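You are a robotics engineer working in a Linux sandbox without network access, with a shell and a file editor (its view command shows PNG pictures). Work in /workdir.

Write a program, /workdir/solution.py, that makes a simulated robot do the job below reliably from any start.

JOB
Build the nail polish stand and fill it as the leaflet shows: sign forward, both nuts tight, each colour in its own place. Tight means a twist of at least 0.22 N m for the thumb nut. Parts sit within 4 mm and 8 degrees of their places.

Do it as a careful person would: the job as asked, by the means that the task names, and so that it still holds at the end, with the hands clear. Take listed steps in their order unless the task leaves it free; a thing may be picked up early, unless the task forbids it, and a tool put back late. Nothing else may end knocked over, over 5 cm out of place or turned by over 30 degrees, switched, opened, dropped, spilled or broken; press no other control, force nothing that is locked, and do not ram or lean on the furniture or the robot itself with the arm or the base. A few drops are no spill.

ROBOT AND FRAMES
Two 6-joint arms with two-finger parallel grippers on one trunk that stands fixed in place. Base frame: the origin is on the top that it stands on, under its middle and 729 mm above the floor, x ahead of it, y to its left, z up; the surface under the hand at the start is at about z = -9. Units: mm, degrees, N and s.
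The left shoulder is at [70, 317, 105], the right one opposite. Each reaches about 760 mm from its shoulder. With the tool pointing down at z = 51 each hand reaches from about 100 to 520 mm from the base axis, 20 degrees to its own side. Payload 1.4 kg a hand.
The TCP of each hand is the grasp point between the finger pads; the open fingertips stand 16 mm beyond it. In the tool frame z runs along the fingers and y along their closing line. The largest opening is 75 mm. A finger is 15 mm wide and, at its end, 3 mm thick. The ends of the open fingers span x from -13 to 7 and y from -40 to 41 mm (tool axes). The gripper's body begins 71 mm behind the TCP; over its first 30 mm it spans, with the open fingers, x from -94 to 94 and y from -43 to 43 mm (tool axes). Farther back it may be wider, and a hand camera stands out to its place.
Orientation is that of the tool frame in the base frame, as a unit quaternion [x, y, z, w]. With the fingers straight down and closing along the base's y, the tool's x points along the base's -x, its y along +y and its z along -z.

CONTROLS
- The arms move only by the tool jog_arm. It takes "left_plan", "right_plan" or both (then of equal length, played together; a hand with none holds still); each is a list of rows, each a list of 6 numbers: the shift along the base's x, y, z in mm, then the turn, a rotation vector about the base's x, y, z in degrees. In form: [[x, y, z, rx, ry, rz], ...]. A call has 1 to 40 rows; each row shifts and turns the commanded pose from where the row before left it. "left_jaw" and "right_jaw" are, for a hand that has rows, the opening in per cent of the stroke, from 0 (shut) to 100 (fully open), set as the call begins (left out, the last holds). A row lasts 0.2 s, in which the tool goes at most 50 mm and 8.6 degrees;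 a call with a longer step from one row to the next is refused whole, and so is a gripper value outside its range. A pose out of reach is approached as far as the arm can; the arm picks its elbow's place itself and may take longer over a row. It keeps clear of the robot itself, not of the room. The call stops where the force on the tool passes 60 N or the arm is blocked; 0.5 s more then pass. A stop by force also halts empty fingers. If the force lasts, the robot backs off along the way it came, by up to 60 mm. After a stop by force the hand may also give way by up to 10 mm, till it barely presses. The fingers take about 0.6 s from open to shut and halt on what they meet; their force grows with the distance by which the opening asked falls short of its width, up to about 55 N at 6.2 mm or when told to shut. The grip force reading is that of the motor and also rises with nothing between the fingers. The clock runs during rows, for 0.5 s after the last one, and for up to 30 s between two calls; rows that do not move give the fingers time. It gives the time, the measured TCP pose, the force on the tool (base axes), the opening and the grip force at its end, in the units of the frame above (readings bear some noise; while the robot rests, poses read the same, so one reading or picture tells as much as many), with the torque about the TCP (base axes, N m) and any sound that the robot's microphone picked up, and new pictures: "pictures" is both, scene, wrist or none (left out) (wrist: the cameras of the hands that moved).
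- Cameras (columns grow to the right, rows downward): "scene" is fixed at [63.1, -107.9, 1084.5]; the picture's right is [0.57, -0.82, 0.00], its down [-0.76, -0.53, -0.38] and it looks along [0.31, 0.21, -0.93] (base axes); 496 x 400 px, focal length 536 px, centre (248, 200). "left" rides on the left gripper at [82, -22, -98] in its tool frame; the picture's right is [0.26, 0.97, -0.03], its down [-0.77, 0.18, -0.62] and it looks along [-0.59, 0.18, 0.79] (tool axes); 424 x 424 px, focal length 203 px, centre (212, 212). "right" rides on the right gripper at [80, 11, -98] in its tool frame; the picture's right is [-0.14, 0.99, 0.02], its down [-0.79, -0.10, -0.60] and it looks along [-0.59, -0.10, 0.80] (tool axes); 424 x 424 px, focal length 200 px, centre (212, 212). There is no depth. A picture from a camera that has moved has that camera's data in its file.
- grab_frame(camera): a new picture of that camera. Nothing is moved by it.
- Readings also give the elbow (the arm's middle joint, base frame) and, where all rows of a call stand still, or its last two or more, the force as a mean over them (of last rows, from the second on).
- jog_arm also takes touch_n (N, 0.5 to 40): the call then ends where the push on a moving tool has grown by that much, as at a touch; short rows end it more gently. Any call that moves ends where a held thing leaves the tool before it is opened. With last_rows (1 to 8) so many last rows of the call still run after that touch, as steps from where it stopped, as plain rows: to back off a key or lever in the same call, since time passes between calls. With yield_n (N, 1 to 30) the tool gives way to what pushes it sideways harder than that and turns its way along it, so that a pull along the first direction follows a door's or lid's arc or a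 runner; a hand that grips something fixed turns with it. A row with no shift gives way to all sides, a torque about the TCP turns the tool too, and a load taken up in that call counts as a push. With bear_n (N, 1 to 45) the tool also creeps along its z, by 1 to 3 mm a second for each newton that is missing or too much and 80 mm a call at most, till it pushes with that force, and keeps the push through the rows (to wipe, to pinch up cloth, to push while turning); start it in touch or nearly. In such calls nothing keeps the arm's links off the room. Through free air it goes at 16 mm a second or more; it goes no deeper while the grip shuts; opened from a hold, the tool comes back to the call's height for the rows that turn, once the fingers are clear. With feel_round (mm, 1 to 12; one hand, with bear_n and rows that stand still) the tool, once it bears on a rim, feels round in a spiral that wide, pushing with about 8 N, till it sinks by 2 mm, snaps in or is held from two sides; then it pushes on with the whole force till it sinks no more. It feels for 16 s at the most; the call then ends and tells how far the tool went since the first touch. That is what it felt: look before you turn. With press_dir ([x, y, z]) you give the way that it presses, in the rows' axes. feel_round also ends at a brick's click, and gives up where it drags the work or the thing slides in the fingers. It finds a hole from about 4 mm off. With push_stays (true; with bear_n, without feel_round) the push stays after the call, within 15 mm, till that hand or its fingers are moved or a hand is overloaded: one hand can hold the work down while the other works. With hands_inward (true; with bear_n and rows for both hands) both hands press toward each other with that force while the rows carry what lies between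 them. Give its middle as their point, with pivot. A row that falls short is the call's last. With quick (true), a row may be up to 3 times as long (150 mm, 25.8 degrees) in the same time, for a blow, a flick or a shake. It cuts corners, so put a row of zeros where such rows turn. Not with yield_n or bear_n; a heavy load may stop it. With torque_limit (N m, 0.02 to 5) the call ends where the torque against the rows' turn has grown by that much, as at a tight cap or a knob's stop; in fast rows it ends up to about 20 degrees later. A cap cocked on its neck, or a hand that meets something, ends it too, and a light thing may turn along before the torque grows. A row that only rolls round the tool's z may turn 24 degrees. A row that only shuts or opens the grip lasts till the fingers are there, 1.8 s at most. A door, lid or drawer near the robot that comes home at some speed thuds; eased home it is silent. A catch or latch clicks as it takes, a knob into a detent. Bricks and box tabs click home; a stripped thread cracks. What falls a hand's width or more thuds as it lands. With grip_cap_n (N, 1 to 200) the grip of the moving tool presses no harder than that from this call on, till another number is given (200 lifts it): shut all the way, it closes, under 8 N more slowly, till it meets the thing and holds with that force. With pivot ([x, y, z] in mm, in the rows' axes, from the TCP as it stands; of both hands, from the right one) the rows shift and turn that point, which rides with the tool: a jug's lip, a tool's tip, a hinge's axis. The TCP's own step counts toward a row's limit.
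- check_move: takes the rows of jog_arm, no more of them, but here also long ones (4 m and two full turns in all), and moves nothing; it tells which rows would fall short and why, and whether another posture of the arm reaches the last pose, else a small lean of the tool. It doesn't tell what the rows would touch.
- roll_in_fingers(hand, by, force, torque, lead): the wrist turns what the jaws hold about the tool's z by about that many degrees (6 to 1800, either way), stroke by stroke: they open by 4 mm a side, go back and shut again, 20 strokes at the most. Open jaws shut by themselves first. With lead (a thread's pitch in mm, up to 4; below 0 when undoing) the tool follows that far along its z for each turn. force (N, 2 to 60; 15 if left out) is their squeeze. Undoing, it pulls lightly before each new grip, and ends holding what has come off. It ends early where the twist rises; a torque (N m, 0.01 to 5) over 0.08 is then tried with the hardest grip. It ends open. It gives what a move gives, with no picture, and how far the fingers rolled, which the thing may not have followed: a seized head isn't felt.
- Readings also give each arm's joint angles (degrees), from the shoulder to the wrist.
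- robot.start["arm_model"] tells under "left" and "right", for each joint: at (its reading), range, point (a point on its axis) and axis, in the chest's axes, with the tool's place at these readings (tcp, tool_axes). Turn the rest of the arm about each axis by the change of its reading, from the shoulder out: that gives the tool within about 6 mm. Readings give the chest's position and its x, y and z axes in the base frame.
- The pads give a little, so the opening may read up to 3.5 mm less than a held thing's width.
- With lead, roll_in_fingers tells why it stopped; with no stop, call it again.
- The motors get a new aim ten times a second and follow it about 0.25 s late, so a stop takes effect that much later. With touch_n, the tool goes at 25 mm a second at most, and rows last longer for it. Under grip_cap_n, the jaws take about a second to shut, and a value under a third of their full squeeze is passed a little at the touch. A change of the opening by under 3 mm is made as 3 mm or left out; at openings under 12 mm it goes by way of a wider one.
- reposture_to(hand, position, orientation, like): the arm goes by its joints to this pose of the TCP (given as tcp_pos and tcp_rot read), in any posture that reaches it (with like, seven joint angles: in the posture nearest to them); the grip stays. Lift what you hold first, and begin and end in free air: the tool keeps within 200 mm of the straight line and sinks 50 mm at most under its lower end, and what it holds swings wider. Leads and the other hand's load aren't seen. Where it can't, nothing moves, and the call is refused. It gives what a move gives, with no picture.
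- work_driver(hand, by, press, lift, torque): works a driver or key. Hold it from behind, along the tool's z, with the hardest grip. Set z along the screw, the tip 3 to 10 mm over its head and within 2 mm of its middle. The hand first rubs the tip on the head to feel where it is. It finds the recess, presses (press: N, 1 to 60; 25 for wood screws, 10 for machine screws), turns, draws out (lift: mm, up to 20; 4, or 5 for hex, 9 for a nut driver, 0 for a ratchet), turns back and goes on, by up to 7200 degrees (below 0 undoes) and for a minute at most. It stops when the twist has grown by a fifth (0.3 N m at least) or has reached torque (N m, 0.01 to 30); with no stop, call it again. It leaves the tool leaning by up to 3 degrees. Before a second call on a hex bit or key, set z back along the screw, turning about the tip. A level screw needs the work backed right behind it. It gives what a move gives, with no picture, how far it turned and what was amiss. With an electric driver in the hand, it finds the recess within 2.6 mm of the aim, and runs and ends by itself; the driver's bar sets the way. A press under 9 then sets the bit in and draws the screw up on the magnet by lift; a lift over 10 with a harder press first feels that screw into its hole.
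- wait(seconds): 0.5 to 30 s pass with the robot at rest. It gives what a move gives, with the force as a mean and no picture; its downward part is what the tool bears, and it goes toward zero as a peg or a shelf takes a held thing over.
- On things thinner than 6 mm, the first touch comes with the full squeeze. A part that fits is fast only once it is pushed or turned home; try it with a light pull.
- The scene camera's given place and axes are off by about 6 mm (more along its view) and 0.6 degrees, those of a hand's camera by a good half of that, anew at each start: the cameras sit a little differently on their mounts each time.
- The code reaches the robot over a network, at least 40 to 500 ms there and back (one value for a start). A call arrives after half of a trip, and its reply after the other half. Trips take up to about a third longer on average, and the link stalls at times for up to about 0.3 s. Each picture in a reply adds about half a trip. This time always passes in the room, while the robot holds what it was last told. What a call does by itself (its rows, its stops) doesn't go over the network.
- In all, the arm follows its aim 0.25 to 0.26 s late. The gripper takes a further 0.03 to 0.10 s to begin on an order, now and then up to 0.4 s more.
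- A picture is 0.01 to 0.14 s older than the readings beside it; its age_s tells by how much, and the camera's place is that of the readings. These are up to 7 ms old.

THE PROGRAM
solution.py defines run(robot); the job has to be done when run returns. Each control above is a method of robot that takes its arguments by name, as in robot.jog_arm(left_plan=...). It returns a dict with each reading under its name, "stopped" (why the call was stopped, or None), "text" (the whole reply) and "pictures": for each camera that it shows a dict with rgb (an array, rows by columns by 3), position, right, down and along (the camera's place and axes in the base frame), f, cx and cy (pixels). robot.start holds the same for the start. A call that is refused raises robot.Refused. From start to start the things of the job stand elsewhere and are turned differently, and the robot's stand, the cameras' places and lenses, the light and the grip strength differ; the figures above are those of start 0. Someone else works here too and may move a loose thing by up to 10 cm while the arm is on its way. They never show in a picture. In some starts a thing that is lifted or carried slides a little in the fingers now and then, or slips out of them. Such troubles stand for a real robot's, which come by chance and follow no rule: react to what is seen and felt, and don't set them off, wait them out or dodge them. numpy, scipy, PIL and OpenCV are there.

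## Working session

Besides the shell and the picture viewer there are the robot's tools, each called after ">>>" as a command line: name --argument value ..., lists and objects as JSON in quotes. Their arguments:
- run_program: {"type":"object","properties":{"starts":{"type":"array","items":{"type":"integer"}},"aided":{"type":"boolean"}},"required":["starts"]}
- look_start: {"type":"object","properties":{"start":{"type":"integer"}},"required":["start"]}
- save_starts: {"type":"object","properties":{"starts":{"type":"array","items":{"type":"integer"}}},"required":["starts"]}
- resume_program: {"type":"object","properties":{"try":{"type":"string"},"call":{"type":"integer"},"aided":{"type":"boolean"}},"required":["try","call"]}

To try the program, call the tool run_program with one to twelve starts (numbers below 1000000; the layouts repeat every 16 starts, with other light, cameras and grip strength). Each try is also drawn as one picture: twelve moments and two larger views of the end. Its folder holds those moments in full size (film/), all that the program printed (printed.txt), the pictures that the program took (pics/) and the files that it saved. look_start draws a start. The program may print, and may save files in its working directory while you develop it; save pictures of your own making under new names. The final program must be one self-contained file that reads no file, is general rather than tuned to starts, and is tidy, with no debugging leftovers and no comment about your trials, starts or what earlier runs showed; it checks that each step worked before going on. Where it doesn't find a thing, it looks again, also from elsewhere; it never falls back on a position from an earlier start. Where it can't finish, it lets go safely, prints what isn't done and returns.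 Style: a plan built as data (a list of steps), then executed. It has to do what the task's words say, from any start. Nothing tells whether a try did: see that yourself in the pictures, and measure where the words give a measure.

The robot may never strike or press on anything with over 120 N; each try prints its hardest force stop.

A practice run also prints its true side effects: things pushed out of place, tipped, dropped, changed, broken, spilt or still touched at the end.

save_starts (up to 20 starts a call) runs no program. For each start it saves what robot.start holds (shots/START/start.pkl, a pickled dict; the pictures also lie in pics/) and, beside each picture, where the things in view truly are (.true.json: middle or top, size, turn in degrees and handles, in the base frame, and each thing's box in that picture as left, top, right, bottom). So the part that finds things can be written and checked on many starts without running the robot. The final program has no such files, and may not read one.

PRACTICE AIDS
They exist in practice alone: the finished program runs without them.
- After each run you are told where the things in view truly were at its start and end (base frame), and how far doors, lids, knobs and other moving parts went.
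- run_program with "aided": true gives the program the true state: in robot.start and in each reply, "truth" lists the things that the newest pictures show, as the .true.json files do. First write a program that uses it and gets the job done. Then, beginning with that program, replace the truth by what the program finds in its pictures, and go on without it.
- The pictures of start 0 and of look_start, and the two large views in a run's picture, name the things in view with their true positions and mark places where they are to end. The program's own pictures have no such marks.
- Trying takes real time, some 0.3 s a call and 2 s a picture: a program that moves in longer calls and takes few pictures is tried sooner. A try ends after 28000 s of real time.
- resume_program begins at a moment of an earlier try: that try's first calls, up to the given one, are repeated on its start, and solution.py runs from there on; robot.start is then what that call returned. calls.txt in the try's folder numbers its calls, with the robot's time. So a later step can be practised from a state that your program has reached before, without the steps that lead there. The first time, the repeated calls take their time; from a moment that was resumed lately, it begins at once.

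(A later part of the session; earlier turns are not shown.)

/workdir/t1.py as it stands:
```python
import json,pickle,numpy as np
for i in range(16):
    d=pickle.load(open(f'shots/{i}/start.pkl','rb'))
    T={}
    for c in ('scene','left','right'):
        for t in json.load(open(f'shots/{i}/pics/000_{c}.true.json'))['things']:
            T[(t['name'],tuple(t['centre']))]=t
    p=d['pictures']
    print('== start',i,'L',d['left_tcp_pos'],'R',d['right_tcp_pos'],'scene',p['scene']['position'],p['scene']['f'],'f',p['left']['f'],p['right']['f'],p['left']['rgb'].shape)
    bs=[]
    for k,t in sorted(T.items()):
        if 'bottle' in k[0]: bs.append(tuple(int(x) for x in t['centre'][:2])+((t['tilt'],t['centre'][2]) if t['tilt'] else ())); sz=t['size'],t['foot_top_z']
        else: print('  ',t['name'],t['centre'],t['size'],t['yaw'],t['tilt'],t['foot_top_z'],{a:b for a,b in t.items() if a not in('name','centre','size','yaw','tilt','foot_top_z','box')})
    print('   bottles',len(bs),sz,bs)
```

```bash
cd /workdir && python3 -c "
from PIL import Image
im=Image.open('shots/10/pics/000_scene.png'); im.crop((80,80,420,320)).resize((340*4,240*4),Image.LANCZOS).save('v/a.png')
M=Image.new('RGB',(424*4,424*4))
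for i in range(16):
    M.paste(Image.open(f'shots/{i}/pics/000_left.png'),(424*(i%4),424*(i//4)))
M.save('v/m.png')
import cv2,scipy,numpy
print(cv2.__version__,scipy.__version__,numpy.__version__)
"; python3 -c "import matplotlib" ; python3 -c "import mujoco"; python3 -c "import torch"; which gcc g++ cc; free -g
```

```text
4.12.0 1.16.1 2.3.5
               total        used        free      shared  buff/cache   available
Mem:               3           0           3           0           0           3
Swap:              0           0           0Traceback (most recent call last):
  File "<string>", line 1, in <module>
    import matplotlib
ModuleNotFoundError: No module named 'matplotlib'
Traceback (most recent call last):
  File "<string>", line 1, in <module>
    import torch
ModuleNotFoundError: No module named 'torch'
which: no gcc in (/usr/local/sbin:/usr/local/bin:/usr/sbin:/usr/bin:/sbin:/bin)
which: no g++ in (/usr/local/sbin:/usr/local/bin:/usr/sbin:/usr/bin:/sbin:/bin)
which: no cc in (/usr/local/sbin:/usr/local/bin:/usr/sbin:/usr/bin:/sbin:/bin)
```

View /workdir/v/a.png

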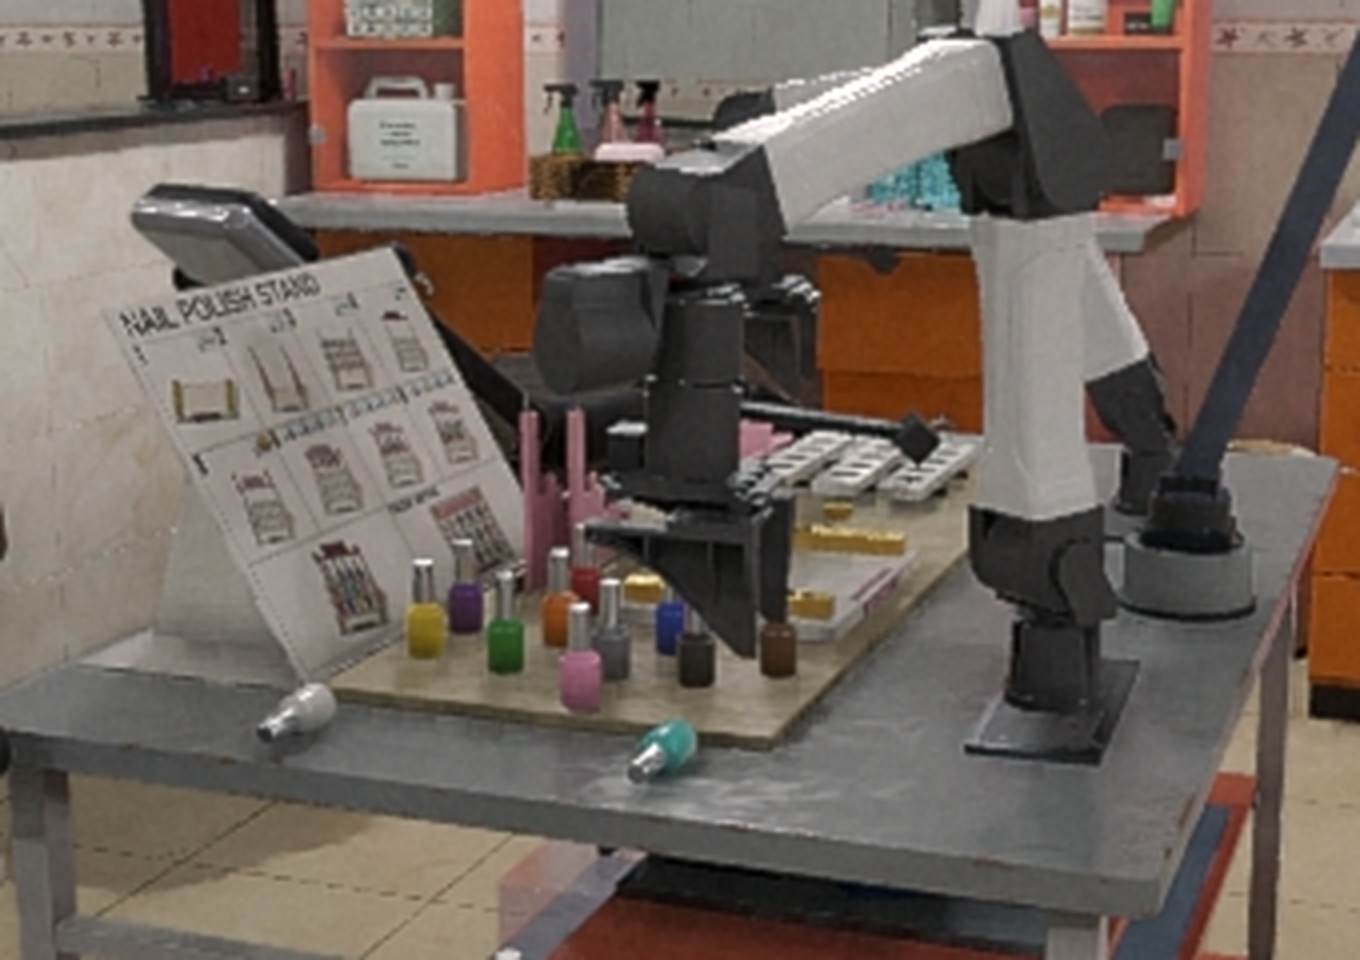

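View /workdir/v/m.png

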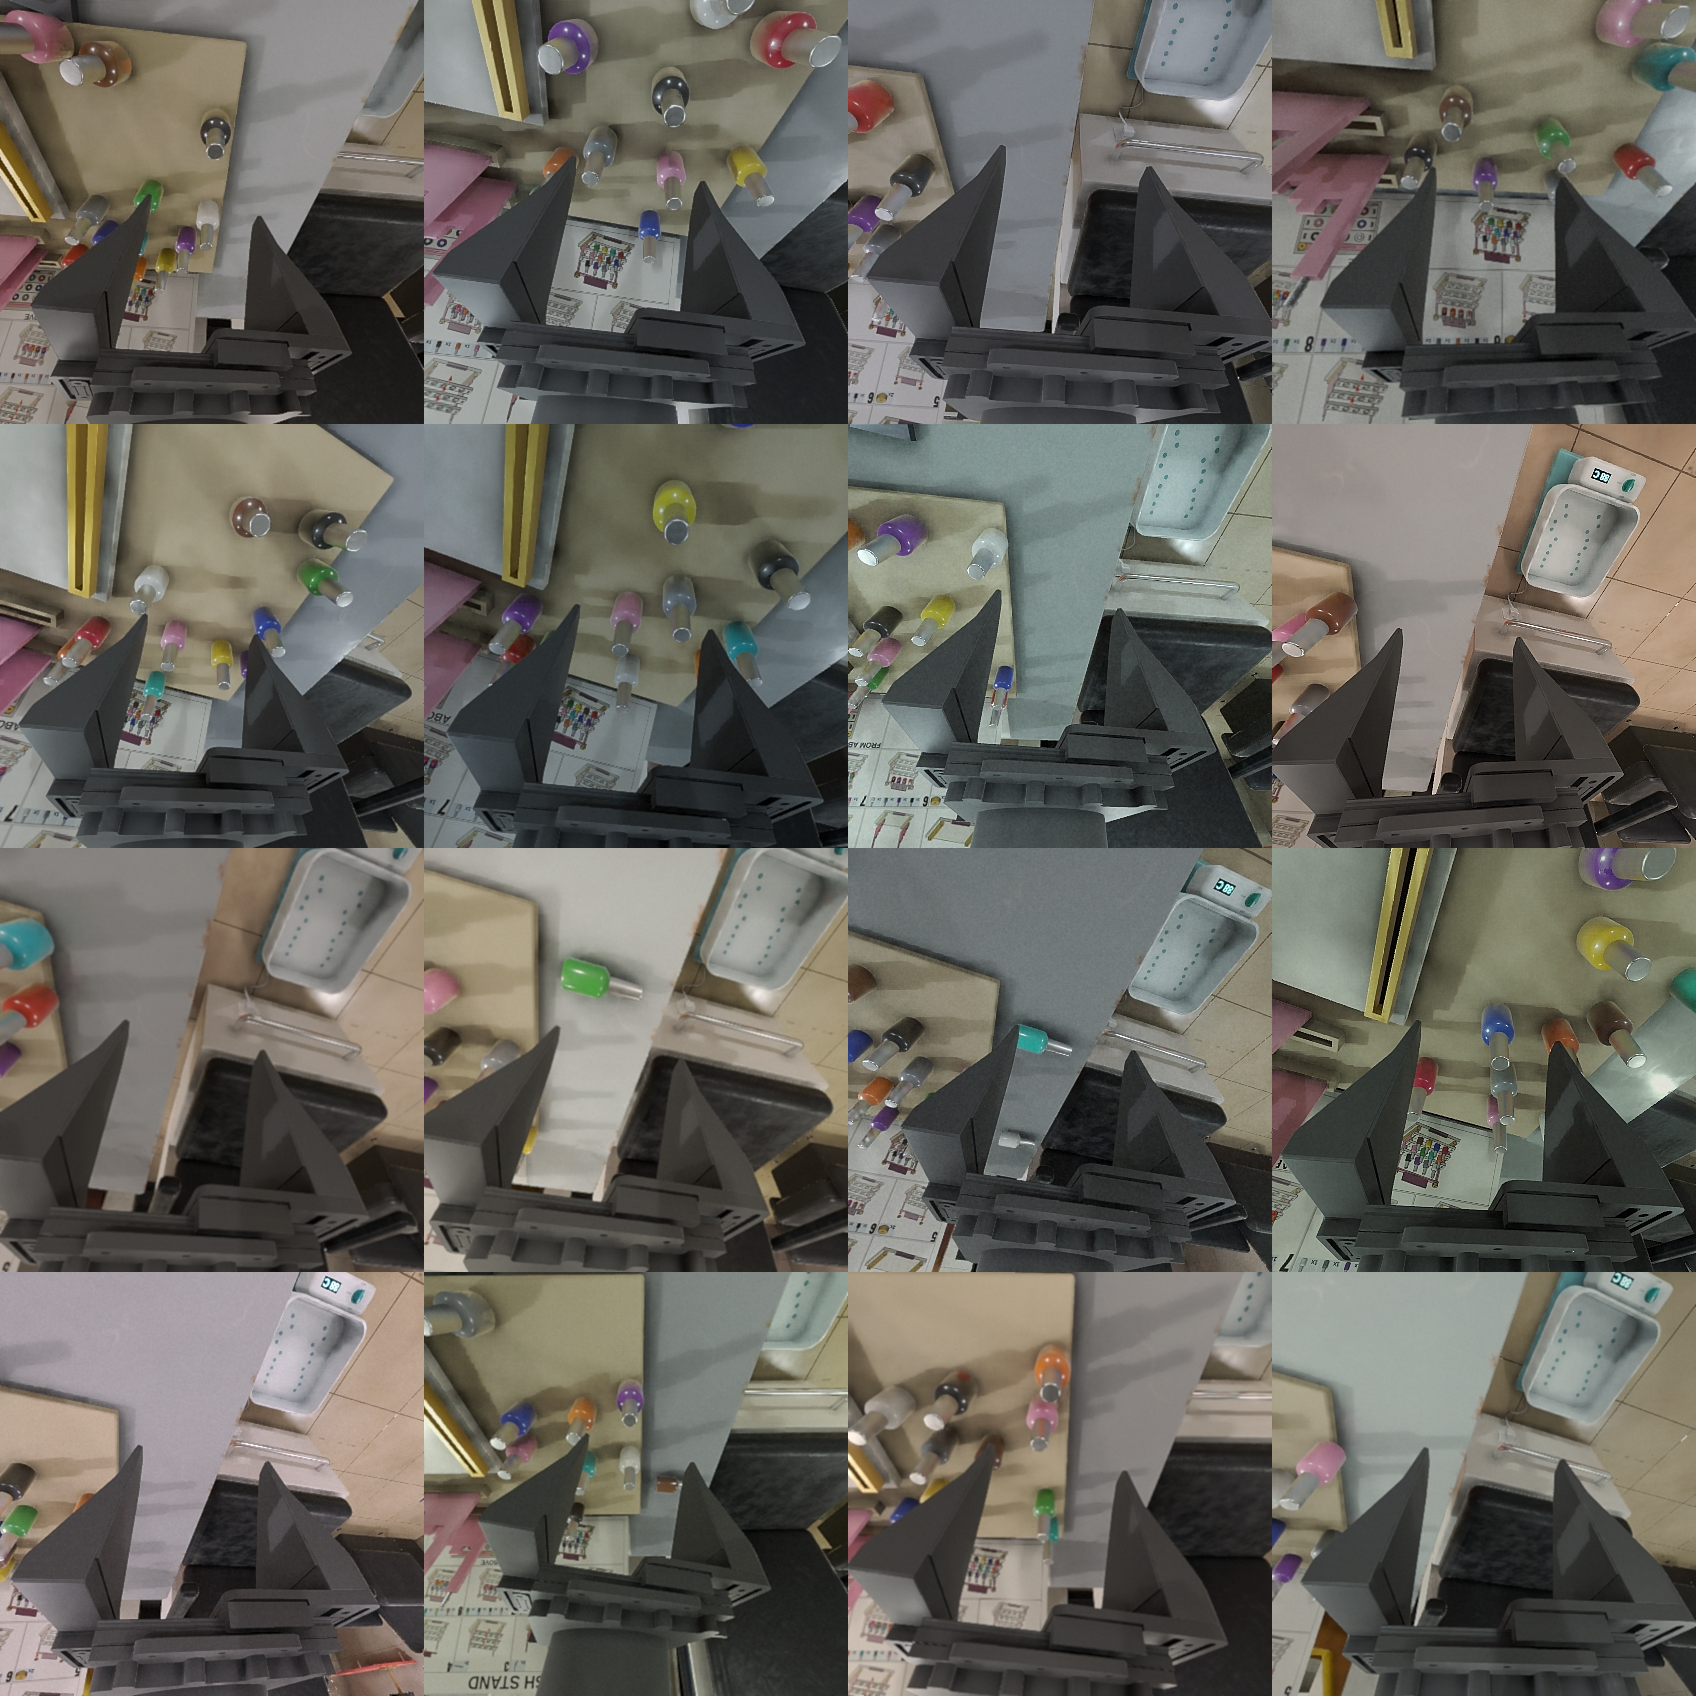

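>>> save_starts --starts '[16,17,18,19,20,21,22,23,24,25,26,27,28,29,30,31,32,41,42,45]'

```text
shots/16: start.pkl, pics/000_scene.true.json, pics/000_right.true.json, pics/000_left.true.json
shots/17: start.pkl, pics/000_scene.true.json, pics/000_right.true.json, pics/000_left.true.json
shots/18: start.pkl, pics/000_scene.true.json, pics/000_right.true.json, pics/000_left.true.json
shots/19: start.pkl, pics/000_scene.true.json, pics/000_right.true.json, pics/000_left.true.json
shots/20: start.pkl, pics/000_scene.true.json, pics/000_right.true.json, pics/000_left.true.json
shots/21: start.pkl, pics/000_scene.true.json, pics/000_right.true.json, pics/000_left.true.json
shots/22: start.pkl, pics/000_scene.true.json, pics/000_right.true.json, pics/000_left.true.json
shots/23: start.pkl, pics/000_scene.true.json, pics/000_right.true.json, pics/000_left.true.json
shots/24: start.pkl, pics/000_scene.true.json, pics/000_right.true.json, pics/000_left.true.json
shots/25: start.pkl, pics/000_scene.true.json, pics/000_right.true.json, pics/000_left.true.json
shots/26: start.pkl, pics/000_scene.true.json, pics/000_right.true.json, pics/000_left.true.json
shots/27: start.pkl, pics/000_scene.true.json, pics/000_right.true.json, pics/000_left.true.json
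shots/28: start.pkl, pics/000_scene.true.json, pics/000_right.true.json, pics/000_left.true.json
shots/29: start.pkl, pics/000_scene.true.json, pics/000_right.true.json, pics/000_left.true.json
shots/30: start.pkl, pics/000_scene.true.json, pics/000_right.true.json, pics/000_left.true.json
shots/31: start.pkl, pics/000_scene.true.json, pics/000_right.true.json, pics/000_left.true.json
shots/32: start.pkl, pics/000_scene.true.json, pics/000_right.true.json, pics/000_left.true.json
shots/41: start.pkl, pics/000_scene.true.json, pics/000_right.true.json, pics/000_left.true.json
shots/42: start.pkl, pics/000_scene.true.json, pics/000_right.true.json, pics/000_left.true.json
shots/45: start.pkl, pics/000_scene.true.json, pics/000_right.true.json, pics/000_left.true.json
```

```bash
cd /workdir && sed -i 's/for i in range(16)/import sys\nfor i in map(int,sys.argv[1:])/' t1.py && python3 t1.py 16 25 26 29 42 | grep -v -e shelf -e sign; python3 - <<'E'
import pickle,numpy as np
from scipy.spatial.transform import Rotation as R
np.set_printoptions(precision=3,suppress=True,linewidth=150)
def zero(m):
    at=np.array(m['at']);P=np.array(m['point'],float);A=np.array(m['axis'],float);tcp=np.array(m['tcp']);ax=np.array(m['tool_axes'])
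    q=np.array([0,0,0,90,90,90,0.])
    for i in range(7):
        if i==2: continue
        r=R.from_rotvec(A[i]/np.linalg.norm(A[i])*np.radians(q[i]-at[i]))
        P[i+1:]=r.apply(P[i+1:]-P[i])+P[i] if i<6 else P[i+1:]
        if i<6:A[i+1:]=r.apply(A[i+1:])
        tcp=r.apply(tcp-P[i])+P[i];ax=r.apply(ax)
    return P,A,tcp,ax
for h in('left','right'):
    Z=[zero(pickle.load(open(f'shots/{i}/start.pkl','rb'))['arm_model'][h]) for i in range(32)]
    for k in range(4):
        print(h,k);print(np.mean([z[k] for z in Z],0), np.std([z[k] for z in Z],0).max())
for i in range(16):
    d=pickle.load(open(f'shots/{i}/start.pkl','rb'))
    for h in('left','right'):
        p=d['pictures'][h];r=R.from_quat(d[h+'_tcp_rot'])
        print(i,h[0],r.inv().apply(np.array(p['position'])-d[h+'_tcp_pos']).round(1),r.inv().apply(p['along']).round(2),r.inv().apply(p['right']).round(2),p['f'],end=' | ')
    print()
print(p['position'],p['right'],type(p['right']))
E
```

```text
== start 16 L [160.4, 543.0, 162.6] R [396.8, -294.8, 124.2] scene [-768.7 1978.4  784.8] 549.5 f 233.6 243.1 (424, 424, 3)
   stepped side [392.0, 268.0, 92.0] [6.0, 150.0, 164.0] 12.0 9 [2.0, 181.0] {}
   stepped side [424.0, 255.0, 85.0] [6.0, 150.0, 164.0] 6.0 0 [3.0, 167.0] {}
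   bottles 10 ([28.0, 28.0, 69.0], [3.0, 72.0]) [(114, 395), (117, 440), (236, 484), (245, 559), (281, 419), (323, 433), (327, 475), (358, 523), (393, 384), (396, 479)]
== start 25 L [190.4, 627.8, 118.4] R [396.5, -294.9, 118.8] scene [-351.3 -598.6  510.9] 404.6 f 222.0 241.2 (424, 424, 3)
   stepped side [427.0, 223.0, 92.0] [6.0, 150.0, 164.0] 5.0 0 [10.0, 174.0] {}
   stepped side [484.0, 228.0, 92.0] [6.0, 150.0, 164.0] 5.0 3 [10.0, 174.0] {}
   bottles 10 ([28.0, 28.0, 69.0], [10.0, 79.0]) [(192, 612, 91, 11.0), (203, 433), (242, 469), (259, 417), (300, 525), (374, 377), (392, 531), (394, 428), (456, 556), (469, 383)]
== start 26 L [205.3, 521.4, 111.7] R [396.0, -294.9, 118.1] scene [ -77.3 1711.9  561. ] 549.5 f 200.0 216.1 (424, 424, 3)
   stepped side [465.0, 76.0, 88.0] [6.0, 150.0, 164.0] 0.0 0 [6.0, 170.0] {}
   stepped side [492.0, 93.0, 88.0] [6.0, 150.0, 164.0] -4.0 0 [6.0, 170.0] {}
   bottles 10 ([28.0, 28.0, 69.0], [-9.0, 23.0]) [(251, 313), (277, 505, 91, 7.0), (339, 283), (359, 421), (361, 354), (425, 286), (436, 205), (438, 359), (508, 341), (529, 495, 91, 7.0)]
== start 29 L [162.0, 538.0, 141.4] R [398.0, -294.9, 121.0] scene [-387.7 -931.5  658.5] 549.5 f 210.7 198.0 (424, 424, 3)
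   stepped side [388.0, 262.0, 92.0] [6.0, 150.0, 164.0] 14.0 0 [10.0, 174.0] {}
   stepped side [456.0, 280.0, 92.0] [6.0, 150.0, 164.0] 14.0 7 [10.0, 174.0] {}
   bottles 10 ([28.0, 28.0, 69.0], [10.0, 79.0]) [(122, 395), (155, 540), (187, 492), (210, 421), (240, 558), (253, 417), (263, 501), (282, 669, 91, 12.0), (342, 449), (388, 436)]
== start 42 L [205.1, 521.5, 111.7] R [396.0, -295.2, 118.1] scene [-196.2 -773.7 1142.5] 549.5 f 233.9 210.7 (424, 424, 3)
   stepped side [465.0, 76.0, 88.0] [6.0, 150.0, 164.0] 0.0 0 [6.0, 170.0] {}
   stepped side [492.0, 93.0, 88.0] [6.0, 150.0, 164.0] -4.0 0 [6.0, 170.0] {}
   bottles 10 ([28.0, 28.0, 69.0], [-9.0, 23.0]) [(251, 313), (277, 513, 91, 7.0), (339, 283), (359, 421), (361, 354), (425, 286), (436, 205), (438, 359), (508, 341), (530, 507, 91, 7.0)]
left 0
[[ 60.    300.    -40.9  ]
 [ 80.01  299.975  -0.   ]
 [ 80.01  299.975  -0.   ]
 [ 79.994 299.974 264.022]
 [324.977 299.979 324.035]
 [364.492 299.997 250.034]
 [324.982 300.013 214.731]] 0.03643916947655144
left 1
[[ 0.  0. -1.]
 [-0.  1.  0.]
 [ 0.  0.  0.]
 [-0.  1.  0.]
 [-0.  1.  0.]
 [ 1.  0. -0.]
 [ 0. -0.  1.]] 7.443570019912451e-05
left 2
[280.989 300.016  83.732] 0.04289930159413934
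left 3
[[-1. -0.  0.]
 [-0.  1.  0.]
 [-0.  0. -1.]] 7.786775160014922e-05
right 0
[[  60.    -300.     -40.9  ]
 [  80.001 -299.982   -0.   ]
 [  80.001 -299.982   -0.   ]
 [  79.988 -299.977  264.034]
 [ 324.992 -299.989  324.036]
 [ 364.489 -300.002  250.027]
 [ 324.981 -299.986  214.735]] 0.03355007025716161
right 1
[[ 0.  0.  1.]
 [-0.  1.  0.]
 [ 0.  0.  0.]
 [-0.  1.  0.]
 [-0.  1.  0.]
 [-1. -0.  0.]
 [-0.  0. -1.]] 7.398135626357925e-05
right 2
[ 280.98  -299.997   83.736] 0.03349449827718902
right 3
[[-1.  0.  0.]
 [ 0.  1.  0.]
 [-0.  0. -1.]] 7.844657601852722e-05
0 l [ 82.  -21.4 -97.7] [-0.59  0.18  0.79] [ 0.26  0.97 -0.03] 203.0 | 0 r [ 79.6  12.  -97.9] [-0.59 -0.1   0.8 ] [-0.14  0.99  0.02] 200.1 | 
1 l [ 79.  -10.5 -94.3] [-0.7  0.1  0.7] [0.18 0.98 0.04] 214.1 | 1 r [ 79.6  15.6 -94.9] [-0.57 -0.15  0.81] [-0.29  0.96 -0.03] 216.5 | 
2 l [ 78.6 -18.5 -95.9] [-0.71  0.09  0.7 ] [0.14 0.99 0.02] 244.2 | 2 r [ 85.4  23.4 -98.6] [-0.67 -0.09  0.74] [-0.23  0.97 -0.09] 217.1 | 
3 l [ 76.8 -21.6 -93.4] [-0.7   0.12  0.71] [ 0.12  0.99 -0.05] 210.3 | 3 r [ 80.3  22.8 -97. ] [-0.6  -0.13  0.79] [-0.17  0.98  0.04] 218.7 | 
4 l [ 84.  -15.5 -97.4] [-0.6   0.17  0.78] [ 0.24  0.97 -0.03] 197.3 | 4 r [ 87.5  14.7 -98.9] [-0.65 -0.15  0.74] [-0.14  0.99  0.08] 236.1 | 
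5 l [ 85.  -22.  -96.4] [-0.65  0.12  0.75] [0.21 0.98 0.03] 243.2 | 5 r [ 86.9  14.8 -97.4] [-0.6  -0.07  0.8 ] [-0.13  0.99 -0.01] 232.4 | 
6 l [ 81.  -15.7 -92.8] [-0.69  0.12  0.71] [0.18 0.98 0.01] 212.8 | 6 r [ 85.1  13.1 -94.1] [-0.63 -0.07  0.77] [-0.14  0.99 -0.03] 228.0 | 
7 l [ 84.3 -10.7 -95.3] [-0.58  0.17  0.79] [ 0.16  0.98 -0.09] 209.5 | 7 r [ 79.8  13.6 -98.4] [-0.67 -0.1   0.73] [-0.14  0.99  0.  ] 220.1 | 
8 l [ 80.  -15.6 -96.1] [-0.62  0.2   0.76] [ 0.27  0.96 -0.02] 235.0 | 8 r [ 74.9  14.1 -93.7] [-0.6  -0.08  0.8 ] [-0.09  1.    0.03] 233.5 | 
9 l [ 84.  -17.5 -97.9] [-0.59  0.18  0.79] [0.31 0.95 0.01] 234.1 | 9 r [ 82.6  13.3 -99. ] [-0.67 -0.16  0.73] [-0.22  0.97  0.01] 218.0 | 
10 l [ 81.4 -21.4 -97.9] [-0.65  0.09  0.76] [0.21 0.98 0.06] 209.2 | 10 r [ 75.3  18.  -95.8] [-0.69 -0.12  0.71] [-0.25  0.97 -0.08] 230.1 | 
11 l [ 82.  -16.2 -95.3] [-0.65  0.12  0.75] [ 0.18  0.98 -0.01] 244.6 | 11 r [ 84.8  14.8 -95.2] [-0.58 -0.09  0.81] [-0.14  0.99  0.01] 226.5 | 
12 l [ 82.  -19.1 -94.1] [-0.65  0.19  0.73] [ 0.2   0.98 -0.07] 217.5 | 12 r [ 76.2  16.4 -95.1] [-0.63 -0.1   0.77] [-0.17  0.99 -0.02] 244.8 | 
13 l [ 79.2 -22.  -96.8] [-0.67  0.16  0.73] [0.28 0.96 0.04] 193.7 | 13 r [ 81.7  15.8 -93.3] [-0.58 -0.19  0.79] [-0.21  0.98  0.08] 208.4 | 
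14 l [ 85.3 -12.1 -95.7] [-0.67  0.1   0.73] [0.2  0.98 0.06] 231.7 | 14 r [ 84.3  19.4 -95.7] [-0.7  -0.17  0.7 ] [-0.19  0.98  0.04] 211.8 | 
15 l [ 83.1 -20.2 -93.6] [-0.66  0.07  0.75] [0.1  0.99 0.  ] 231.7 | 15 r [ 78.   20.2 -93.7] [-0.61 -0.09  0.79] [-0.21  0.98 -0.05] 223.9 | 
[ 322.1 -275.5  215.4] [0.213 0.976 0.051] <class 'numpy.ndarray'>
```

```bash
mkdir -p /workdir/src /workdir/dev && cd /workdir
cat > dev/u.py <<'E'
import pickle,json,numpy as np,cv2
from PIL import Image
np.set_printoptions(precision=2,suppress=True,linewidth=160)
def shot(i): return pickle.load(open(f'/workdir/shots/{i}/start.pkl','rb'))
def ray(p,u,v): 
    d=np.array(p['along'])+np.array(p['right'])*(u-p['cx'])/p['f']+np.array(p['down'])*(v-p['cy'])/p['f']; return np.array(p['position']),d
def hit(p,u,v,z):
    o,d=ray(p,u,v); return o+d*(z-o[2])/d[2]
def tile(ims,n,path,scale=1):
    h=max(i.shape[0] for i in ims);w=max(i.shape[1] for i in ims)
    M=np.zeros((h*((len(ims)+n-1)//n),w*n,3),np.uint8)
    for k,i in enumerate(ims):
        if i.ndim==2:i=np.dstack([i]*3)
        M[k//n*h:k//n*h+i.shape[0],k%n*w:k%n*w+i.shape[1]]=i
    if scale!=1: M=cv2.resize(M,None,fx=scale,fy=scale,interpolation=cv2.INTER_CUBIC if scale>1 else cv2.INTER_AREA)
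    Image.fromarray(M).save(path)
E
cd dev && python3 - <<'E'
from u import *
p=shot(0)['pictures']['scene']
for n,u,v,z in [('leafL',265,303,-5),('leafR',755,490,-5),('base',383,533,15),('base',678,652,15),('base',573,875,15),('base',259,742,15),('slotL',388,545,25),('slotL',285,735,25),('slotR',643,648,25),('slotR',550,845,25),('nut',816,765,15),('nut',777,803,15),('board',226,305,3),('board',1310,720,3),('board',1170,1172,3)]:
    print(n,hit(p,u/3,v/3,z))
for i in (4,12,14):
    p=shot(i)['pictures']['scene']
    print(i,hit(p,*{4:(170,235),12:(208,252),14:(178,223)}[i],15))
E
```

```text
leafL [419.13 597.57  -5.  ]
leafR [503.96 186.54  -5.  ]
base [312.99 384.68  15.  ]
base [360.03 153.95  15.  ]
base [190.36 119.36  15.  ]
base [141.16 354.09  15.  ]
slotL [305.35 371.06  25.  ]
slotL [154.38 338.39  25.  ]
slotR [345.73 173.45  25.  ]
slotR [196.63 142.08  25.  ]
nut [346.59  27.64  15.  ]
nut [309.12  34.64  15.  ]
board [397.77 616.31   3.  ]
board [ 574.69 -238.76    3.  ]
board [ 254.86 -303.68    3.  ]
4 [322.97  91.93  15.  ]
12 [294.16 121.35  15.  ]
14 [242.85 243.67  15.  ]
```

```bash
cd /workdir && cat > src/kin.py <<'E'
import math
import time

import cv2
import numpy as np
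from scipy import ndimage, optimize
from scipy.spatial.transform import Rotation

# ---------------------------------------------------------------- poses

EX, EY, EZ = np.eye(3)


def rot(vector):
    """Rotation matrix of a rotation vector given in degrees."""
    return cv2.Rodrigues(np.radians(np.asarray(vector, float)))[0]


def rotvec(matrix):
    """Rotation vector, in degrees, of a rotation matrix or a pose."""
    return Rotation.from_matrix(matrix[:3, :3]).as_rotvec(degrees=True)


def pose(position=(0, 0, 0), rotation=None):
    result = np.eye(4)
    result[:3, 3] = position
    if rotation is not None:
        result[:3, :3] = rotation
    return result


def inv(T):
    return pose(-T[:3, :3].T @ T[:3, 3], T[:3, :3].T)


def apply(T, points):
    return np.asarray(points, float) @ T[:3, :3].T + T[:3, 3]


def shifted(T, shift):
    return pose(T[:3, 3] + shift, T[:3, :3])


def unit(vector):
    return np.asarray(vector, float) / max(np.linalg.norm(vector), 1e-12)


def wrap(angle, period=360.0):
    return (angle + period / 2) % period - period / 2


def yaw_of(T):
    return math.degrees(math.atan2(T[1, 0] - T[0, 1], T[0, 0] + T[1, 1]))


def hand_turn(yaw, lean=0.0, roll=0.0):
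    """Tool axes: fingers down, leaning away from the camera by lean, then turned by yaw."""
    return rot(EZ * yaw) @ rot(EX * roll) @ rot(-EY * lean) @ np.diag([-1.0, 1.0, -1.0])


# ---------------------------------------------------------------- arm kinematics

ARM_FOOT = {"left": np.array([60.0, 300.0, 105.0]), "right": np.array([60.0, -300.0, 105.0])}
JOINT_SIGN = {"left": np.array([-1, 1, 1, 1, 1, 1.0]), "right": np.array([1, 1, 1, 1, -1, -1.0])}
JOINT_ZERO = np.array([0, 0, 90, 90, 90, 0.0])
JOINT_LOW = np.array([-148, -88, -88, -178, -88, -118.0])
JOINT_HIGH = np.array([148, 118, 85, -2, 88, 118.0])
JOINT_AXES = (EZ, EY, EY, EY, EX, EZ)
LINKS = np.array([[20, 0, 0], [0, 0, 264], [245, 0, 60], [0, 0, -74], [0, 0, 0], [-44, 0, -166.3]])


def chain(side, q):
    """Poses of the six links, each at its joint, and of the tool."""
    T, frames = pose(ARM_FOOT[side]), []
    for angle, axis, link in zip(q, JOINT_AXES, LINKS):
        T = T @ pose(rotation=rot(axis * angle))
        frames.append(T)
        T = T @ pose(link)
    return frames + [T @ pose(rotation=hand_turn(0))]


def joints_for(side, T):
    """Joint angles for a tool pose, and the margin to the nearest limit (below 0: out of reach)."""
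    R = T[:3, :3] @ np.diag([-1.0, 1.0, -1.0])
    wrist = T[:3, 3] - R @ LINKS[5] - ARM_FOOT[side]
    swing = math.atan2(wrist[1], wrist[0])
    M = rot(-EZ * math.degrees(swing)) @ R
    pitch = math.atan2(M[0, 2], M[2, 2])
    q5 = math.asin(max(-1.0, min(1.0, -M[1, 2])))
    q6 = math.atan2(M[1, 0], M[1, 1])
    out = math.hypot(wrist[0], wrist[1]) + 74 * math.sin(pitch) - 20
    up = wrist[2] + 74 * math.cos(pitch)
    upper, fore, span = 264.0, math.hypot(245, 60), math.hypot(out, up)
    spare = upper + fore - 6 - span
    span = max(30.0, min(span, upper + fore - 0.01))
    q2 = math.atan2(out, up) - math.acos((upper ** 2 + span ** 2 - fore ** 2) / (2 * upper * span))
    bend = math.acos((span ** 2 - upper ** 2 - fore ** 2) / (2 * upper * fore))
    q3 = bend - math.atan2(245, 60)
    q = np.degrees([swing, q2, q3, pitch - q2 - q3, q5, q6])
    return q, min(spare, (q - JOINT_LOW).min(), (JOINT_HIGH - q).min())
E
cd dev && python3 - <<'E'
import sys;sys.path.insert(0,'../src')
from u import *
from kin import *
for i in (0,2,9):
  d=shot(i)
  for h in('left','right'):
    qr=np.delete(d[h+'_joint angles'],2); q=(qr-JOINT_ZERO)*JOINT_SIGN[h]
    T=pose(d[h+'_tcp_pos'],Rotation.from_quat(d[h+'_tcp_rot']).as_matrix())
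    print(q,joints_for(h,T),chain(h,q)[-1][:3,3]-T[:3,3])
for lean in (0,10,20,30,45,60):
  print('lean',lean)
  for z in (20,60,100,140,170,200,250,300):
    ok=[r for r in range(0,800,5) if joints_for('left',pose([60+r,300,z],hand_turn(0,lean)))[1]>0]
    print('   z',z,(ok[0],ok[-1]) if ok else None,end='')
  print()
E
```

```text
[ 58.8   1.5  13.  -15.3   0.6 -58.7] (array([ 58.84,   1.48,  13.08, -15.39,   0.63, -58.73]), np.float64(13.386107841579346)) [ 0.25 -0.15  0.26]
[  0.6  25.4 -16.3  -8.2   0.6  -0.7] (array([  0.53,  25.45, -16.39,  -8.15,   0.58,  -0.76]), np.float64(6.148518527363647)) [-0.16  0.41 -0.09]
[ 62.1  21.7  -8.3 -14.1   0.4 -61.8] (array([ 62.09,  21.62,  -8.1 , -14.23,   0.38, -61.86]), np.float64(12.228308273206034)) [0.01 0.26 0.42]
[  0.6  26.3 -16.1  -8.4   0.5  -0.7] (array([  0.59,  26.33, -16.1 ,  -8.28,   0.48,  -0.7 ]), np.float64(6.284059122104649)) [0.46 0.12 0.05]
[ 62.   20.4  -8.3 -13.9  -0.1 -61.8] (array([ 62.03,  20.4 ,  -8.25, -13.9 ,  -0.11, -61.8 ]), np.float64(11.90340847085779)) [0.27 0.12 0.25]
[  0.5  26.3 -16.1  -8.3   0.5  -0.6] (array([  0.53,  26.33, -16.15,  -8.24,   0.48,  -0.64]), np.float64(6.236986861080499)) [ 0.05 -0.15 -0.06]
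lean 0
   z 20 (0, 460)   z 60 (5, 440)   z 100 (35, 410)   z 140 (85, 360)   z 170 (155, 295)   z 200 None   z 250 None   z 300 None
lean 10
   z 20 (0, 500)   z 60 (15, 485)   z 100 (35, 465)   z 140 (70, 440)   z 170 (105, 400)   z 200 (160, 345)   z 250 None   z 300 None
lean 20
   z 20 (20, 545)   z 60 (20, 530)   z 100 (35, 510)   z 140 (55, 490)   z 170 (80, 465)   z 200 (110, 440)   z 250 (205, 350)   z 300 None
lean 30
   z 20 (55, 590)   z 60 (50, 575)   z 100 (50, 555)   z 140 (50, 535)   z 170 (60, 515)   z 200 (80, 495)   z 250 (130, 445)   z 300 (235, 350)
lean 45
   z 20 (125, 655)   z 60 (105, 640)   z 100 (90, 625)   z 140 (90, 610)   z 170 (90, 590)   z 200 (90, 570)   z 250 (90, 530)   z 300 (110, 480)
lean 60
   z 20 (250, 710)   z 60 (175, 700)   z 100 (150, 690)   z 140 (125, 675)   z 170 (125, 660)   z 200 (125, 645)   z 250 (125, 615)   z 300 (125, 570)
```

```bash
cd /workdir && cat > dev/ex_base.py <<'E'

import pickle, os
LOG=[]
class A:
    def __init__(s,robot,side):
        s.r=robot;s.side=side;s.upd(robot.start);s.cmd=s.T.copy()
        p=robot.start['pictures'][side]
        s.cam=inv(s.T)@pose(p['position'],np.array([p['right'],p['down'],p['along']]).T)
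    def upd(s,d):
        s.d=d;s.T=pose(d[s.side+'_tcp_pos'],Rotation.from_quat(d[s.side+'_tcp_rot']).as_matrix())
    def go(s,T,pic=None,tag='',step=40,still=1,**k):
        dp=T[:3,3]-s.cmd[:3,3];dr=rotvec(T@inv(s.cmd))
        n=max(1,int(np.ceil(max(np.linalg.norm(dp)/step,np.linalg.norm(dr)/8))))
        rows=[list(map(float,np.r_[dp,dr]/n))]*n+[[0.]*6]*still
        if pic:k['pictures']=pic
        d=s.r.jog_arm(**{s.side+'_plan':rows},**k);s.upd(d);s.cmd=T.copy()
        print(s.side,tag,'t',d['time_s'],'margin %.1f'%joints_for(s.side,T)[1],'at',T[:3,3].round(0),'err',(s.T[:3,3]-T[:3,3]).round(1),rotvec(s.T@inv(T)).round(1),'dq',(joints_for(s.side,s.T)[0]-joints_for(s.side,T)[0]).round(2),'F',d[s.side+'_force'],d['stopped'])
        LOG.append(dict(tag=tag,side=s.side,cmd=T.copy(),d=d));return d
    def view(s,target,yaw,lean,dist,roll=0,up=0.35):
        R=hand_turn(yaw,lean,roll)
        p=apply(s.cam,unit([0,-up,1])*dist)
        return pose(np.array(target)-R@p,R)
def save(): pickle.dump(LOG,open('log.pkl','wb'))
E
cat > dev/ex1.py <<'E'
def run(robot):
    np.set_printoptions(suppress=True,linewidth=200)
    print([a for a in dir(robot) if not a.startswith('_')], os.getcwd())
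    L=A(robot,'left');R=A(robot,'right')
    try:
        L.go(L.cmd,tag='zero');L.go(L.cmd,tag='zero')
        L.go(pose([200,500,250],hand_turn(20,35)),tag='up')
        print(L.d['text'])
        L.go(pose([300,380,280],hand_turn(12,50)),'wrist','leaf')
        print(L.d['text'],{k:v for k,v in L.d['pictures']['left'].items() if k!='rgb'})
        L.go(pose([400,500,280],hand_turn(12,60)),'wrist','leaf')
        L.go(pose([440,350,280],hand_turn(12,60)),'wrist','leaf')
        L.go(pose([440,480,230],hand_turn(12,60)),'wrist','leaf')
        L.go(pose([470,340,230],hand_turn(12,60)),'wrist','leaf')
        L.go(pose([300,260,220],hand_turn(10,40)),'wrist','side')
        L.go(pose([320,250,130],hand_turn(10,60)),'wrist','side')
        L.go(pose([330,250,90],hand_turn(10,50)),'wrist','side')
        L.go(pose([270,250,150],hand_turn(10,5)),'wrist','base')
        L.go(pose([250,170,70],hand_turn(10,0)),'wrist','base')
        L.go(pose([250,170,70],hand_turn(-70,20)),'wrist','base')
        L.go(pose([330,50,70],hand_turn(-50,10)),'wrist','nuts')
        L.go(pose([340,25,45],hand_turn(-50,10)),'wrist','nuts')
        L.go(pose([340,25,45],hand_turn(-50,50)),'wrist','nuts')
        L.go(pose([250,200,120],hand_turn(0,0)),tag='free')
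        for ax in range(3):
            for sg in (1,-1):
                for k in range(6): L.go(shifted(L.cmd,np.eye(3)[ax]*sg*2),tag='step')
        R.go(pose([400,-170,150],hand_turn(5,15)),'wrist','shelves')
        R.go(pose([330,-195,70],hand_turn(8,0)),'wrist','shelves')
        R.go(pose([310,-110,55],hand_turn(8,0)),'wrist','shelves')
        R.go(pose([310,-110,55],hand_turn(8,45)),'wrist','shelves')
        R.go(pose([510,-130,100],hand_turn(0,30)),'wrist','sign')
        R.go(pose([540,-200,90],hand_turn(0,20)),'wrist','sign')
        R.go(pose([540,-230,90],hand_turn(70,30)),'wrist','sign')
        R.go(pose([300,-50,130],hand_turn(80,60)),'both','hand')
        L.go(pose([280,130,120],hand_turn(0,0)),'wrist',tag='free',left_jaw=0,still=4)
        R.go(R.cmd,'wrist','hand')
        L.go(pose([280,130,120],hand_turn(-90,0)),'wrist',tag='free',left_jaw=50,still=4)
        R.go(R.cmd,'wrist','hand')
    finally: save()
E
cat src/kin.py dev/ex_base.py dev/ex1.py > solution.py
```

```text
(no output)
```

>>> run_program --starts '[0]' --aided true

```text
start 0: the program ran to its end; ended at 115 s after 66 calls; force stops 0; side effects: none; picture: runs/004_start0/film.png
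truly, at the start (base frame, mm): stepped side middle [385.0, 261.0, 85.0], turned 12.0 degrees; stepped side middle [424.0, 255.0, 85.0], turned 6.0 degrees; polish shelf middle [303.0, -195.0, 18.0], turned 98.0 degrees; polish shelf middle [383.0, -162.0, 18.0], turned 95.0 degrees; polish shelf middle [473.0, -143.0, 18.0], turned -82.0 degrees; header sign middle [545.0, -130.0, 34.0], turned -89.0 degrees; display polish bottle middle [393.0, 384.0, 37.0], turned 37.0 degrees; display polish bottle middle [327.0, 475.0, 37.0], turned 44.0 degrees; display polish bottle middle [358.0, 523.0, 37.0], turned 131.0 degrees; display polish bottle middle [236.0, 484.0, 37.0], turned 154.0 degrees; display polish bottle middle [323.0, 433.0, 37.0], turned -95.0 degrees; display polish bottle middle [117.0, 440.0, 37.0], turned 28.0 degrees; display polish bottle middle [396.0, 479.0, 37.0], turned -54.0 degrees; display polish bottle middle [114.0, 395.0, 37.0], turned -89.0 degrees; display polish bottle middle [245.0, 559.0, 37.0], turned 115.0 degrees; display polish bottle middle [281.0, 419.0, 37.0], turned 127.0 degrees
truly, at the end (base frame, mm): stepped side middle [385.0, 261.0, 85.0], turned 12.0 degrees; stepped side middle [424.0, 255.0, 85.0], turned 6.0 degrees; polish shelf middle [303.0, -195.0, 18.0], turned 98.0 degrees; polish shelf middle [383.0, -162.0, 18.0], turned 95.0 degrees; polish shelf middle [473.0, -143.0, 18.0], turned -82.0 degrees; header sign middle [545.0, -130.0, 34.0], turned -89.0 degrees; display polish bottle middle [393.0, 384.0, 37.0], turned 37.0 degrees; display polish bottle middle [327.0, 475.0, 37.0], turned 44.0 degrees; display polish bottle middle [358.0, 523.0, 37.0], turned 131.0 degrees; display polish bottle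 middle [236.0, 484.0, 37.0], turned 154.0 degrees; display polish bottle middle [323.0, 433.0, 37.0], turned -95.0 degrees; display polish bottle middle [117.0, 440.0, 37.0], turned 28.0 degrees; display polish bottle middle [396.0, 479.0, 37.0], turned -54.0 degrees; display polish bottle middle [114.0, 395.0, 37.0], turned -89.0 degrees; display polish bottle middle [245.0, 559.0, 37.0], turned 115.0 degrees; display polish bottle middle [281.0, 419.0, 37.0], turned 127.0 degrees
-0.03 -0.14 -0.05] F [0.1, 0.1, 0.6] None
left step t 82.2 margin 12.2 at [250. 200. 126.] err [0.8 0.1 2.9] [-0.3 -0.5  0.2] dq [ 0.22 -0.37 -0.39  0.21 -0.14  0.01] F [0.4, -0.1, 0.5] None
left step t 83.5 margin 12.7 at [250. 200. 124.] err [0.3 0.5 2.7] [-0.3 -0.5  0.2] dq [ 0.26 -0.51 -0.22  0.17 -0.14 -0.03] F [-0.1, 0.7, 1.2] None
left step t 84.8 margin 13.1 at [250. 200. 122.] err [0.1 0.5 2.4] [-0.3 -0.3  0.2] dq [ 0.27 -0.46 -0.18  0.19 -0.18 -0.04] F [0.7, 0.4, 1.0] None
left step t 86.1 margin 13.6 at [250. 200. 120.] err [0.9 0.1 3.1] [-0.2 -0.6  0.2] dq [ 0.13 -0.43 -0.41  0.22  0.01  0.1 ] F [0.0, -0.2, 0.5] None
right shelves t 88.0 margin 18.1 at [ 400. -170.  150.] err [ 0.9 -0.4 -3.3] [0.2 0.9 0.2] dq [-0.34  0.79 -0.33  0.24  0.62  0.44] F [1.3, 0.6, -0.4] None
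right shelves t 90.0 margin 23.3 at [ 330. -195.   70.] err [ 0.7  0.1 -0.9] [-0.5  0.2  0. ] dq [ 0.17  0.5  -0.38  0.22 -0.38 -0.15] F [3.1, 1.2, 0.9] None
right shelves t 91.9 margin 25.2 at [ 310. -110.   55.] err [-3.5 -4.4  1.3] [-0.2  0.2  0.3] dq [-0.21 -0.89  0.95  0.26 -0.09  0.47] F [-1.4, -0.8, -1.0] None
right shelves t 94.4 margin 35.8 at [ 310. -110.   55.] err [0.2 0.8 0.6] [ 0.1  0.5 -0.1] dq [-0.1   0.31 -0.63  0.72  0.28 -0.29] F [1.4, 1.9, 1.1] None
right sign t 97.0 margin 40.3 at [ 510. -130.  100.] err [-2.2  0.8  2.3] [ 0.  -0.7 -0.1] dq [ 0.32 -1.1   1.37 -0.91 -0.43 -0.26] F [-4.2, -1.4, -1.5] None
right sign t 98.7 margin 23.8 at [ 540. -200.   90.] err [-1.1 -0.5  3. ] [ 0.  -0.7 -0.2] dq [ 0.02 -1.29  1.64 -1.06 -0.19 -0.19] F [-3.8, -0.2, -1.7] None
right sign t 101.8 margin 18.2 at [ 540. -230.   90.] err [-1.3  2.1  2.3] [-0.3 -0.4 -0.5] dq [ 0.42 -1.14  1.44 -1.12 -0.57 -0.87] F [-3.8, 0.2, -0.7] None
right hand t 104.7 margin 43.0 at [300. -50. 130.] err [1.4 0.7 1.1] [-0.   0.2 -0. ] dq [-0.05  0.39 -0.59  0.32  0.07 -0.05] F [2.0, 0.1, 1.3] None
left free t 107.3 margin 13.0 at [280. 130. 120.] err [-1.3  0.7  0.5] [-0.5 -0.2 -0.1] dq [ 0.11 -0.72  0.68 -0.4  -0.26 -0.22] F [-2.6, 1.0, -1.6] None
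right hand t 108.8 margin 43.0 at [300. -50. 130.] err [1.4 0.7 1.1] [-0.   0.2 -0. ] dq [-0.05  0.39 -0.59  0.32  0.07 -0.05] F [1.4, -0.5, 0.6] None
left free t 113.1 margin 13.2 at [280. 130. 120.] err [ 2.3 -0.2 -1.3] [-0.   0.3  0.9] dq [ 0.48  0.72 -0.53  0.04 -0.23  0.41] F [2.0, -0.4, 0.9] None
right hand t 114.6 margin 43.0 at [300. -50. 130.] err [1.4 0.7 1.1] [-0.   0.2 -0. ] dq [-0.05  0.39 -0.59  0.32  0.07 -0.05] F [1.3, -0.4, 0.9] None
```

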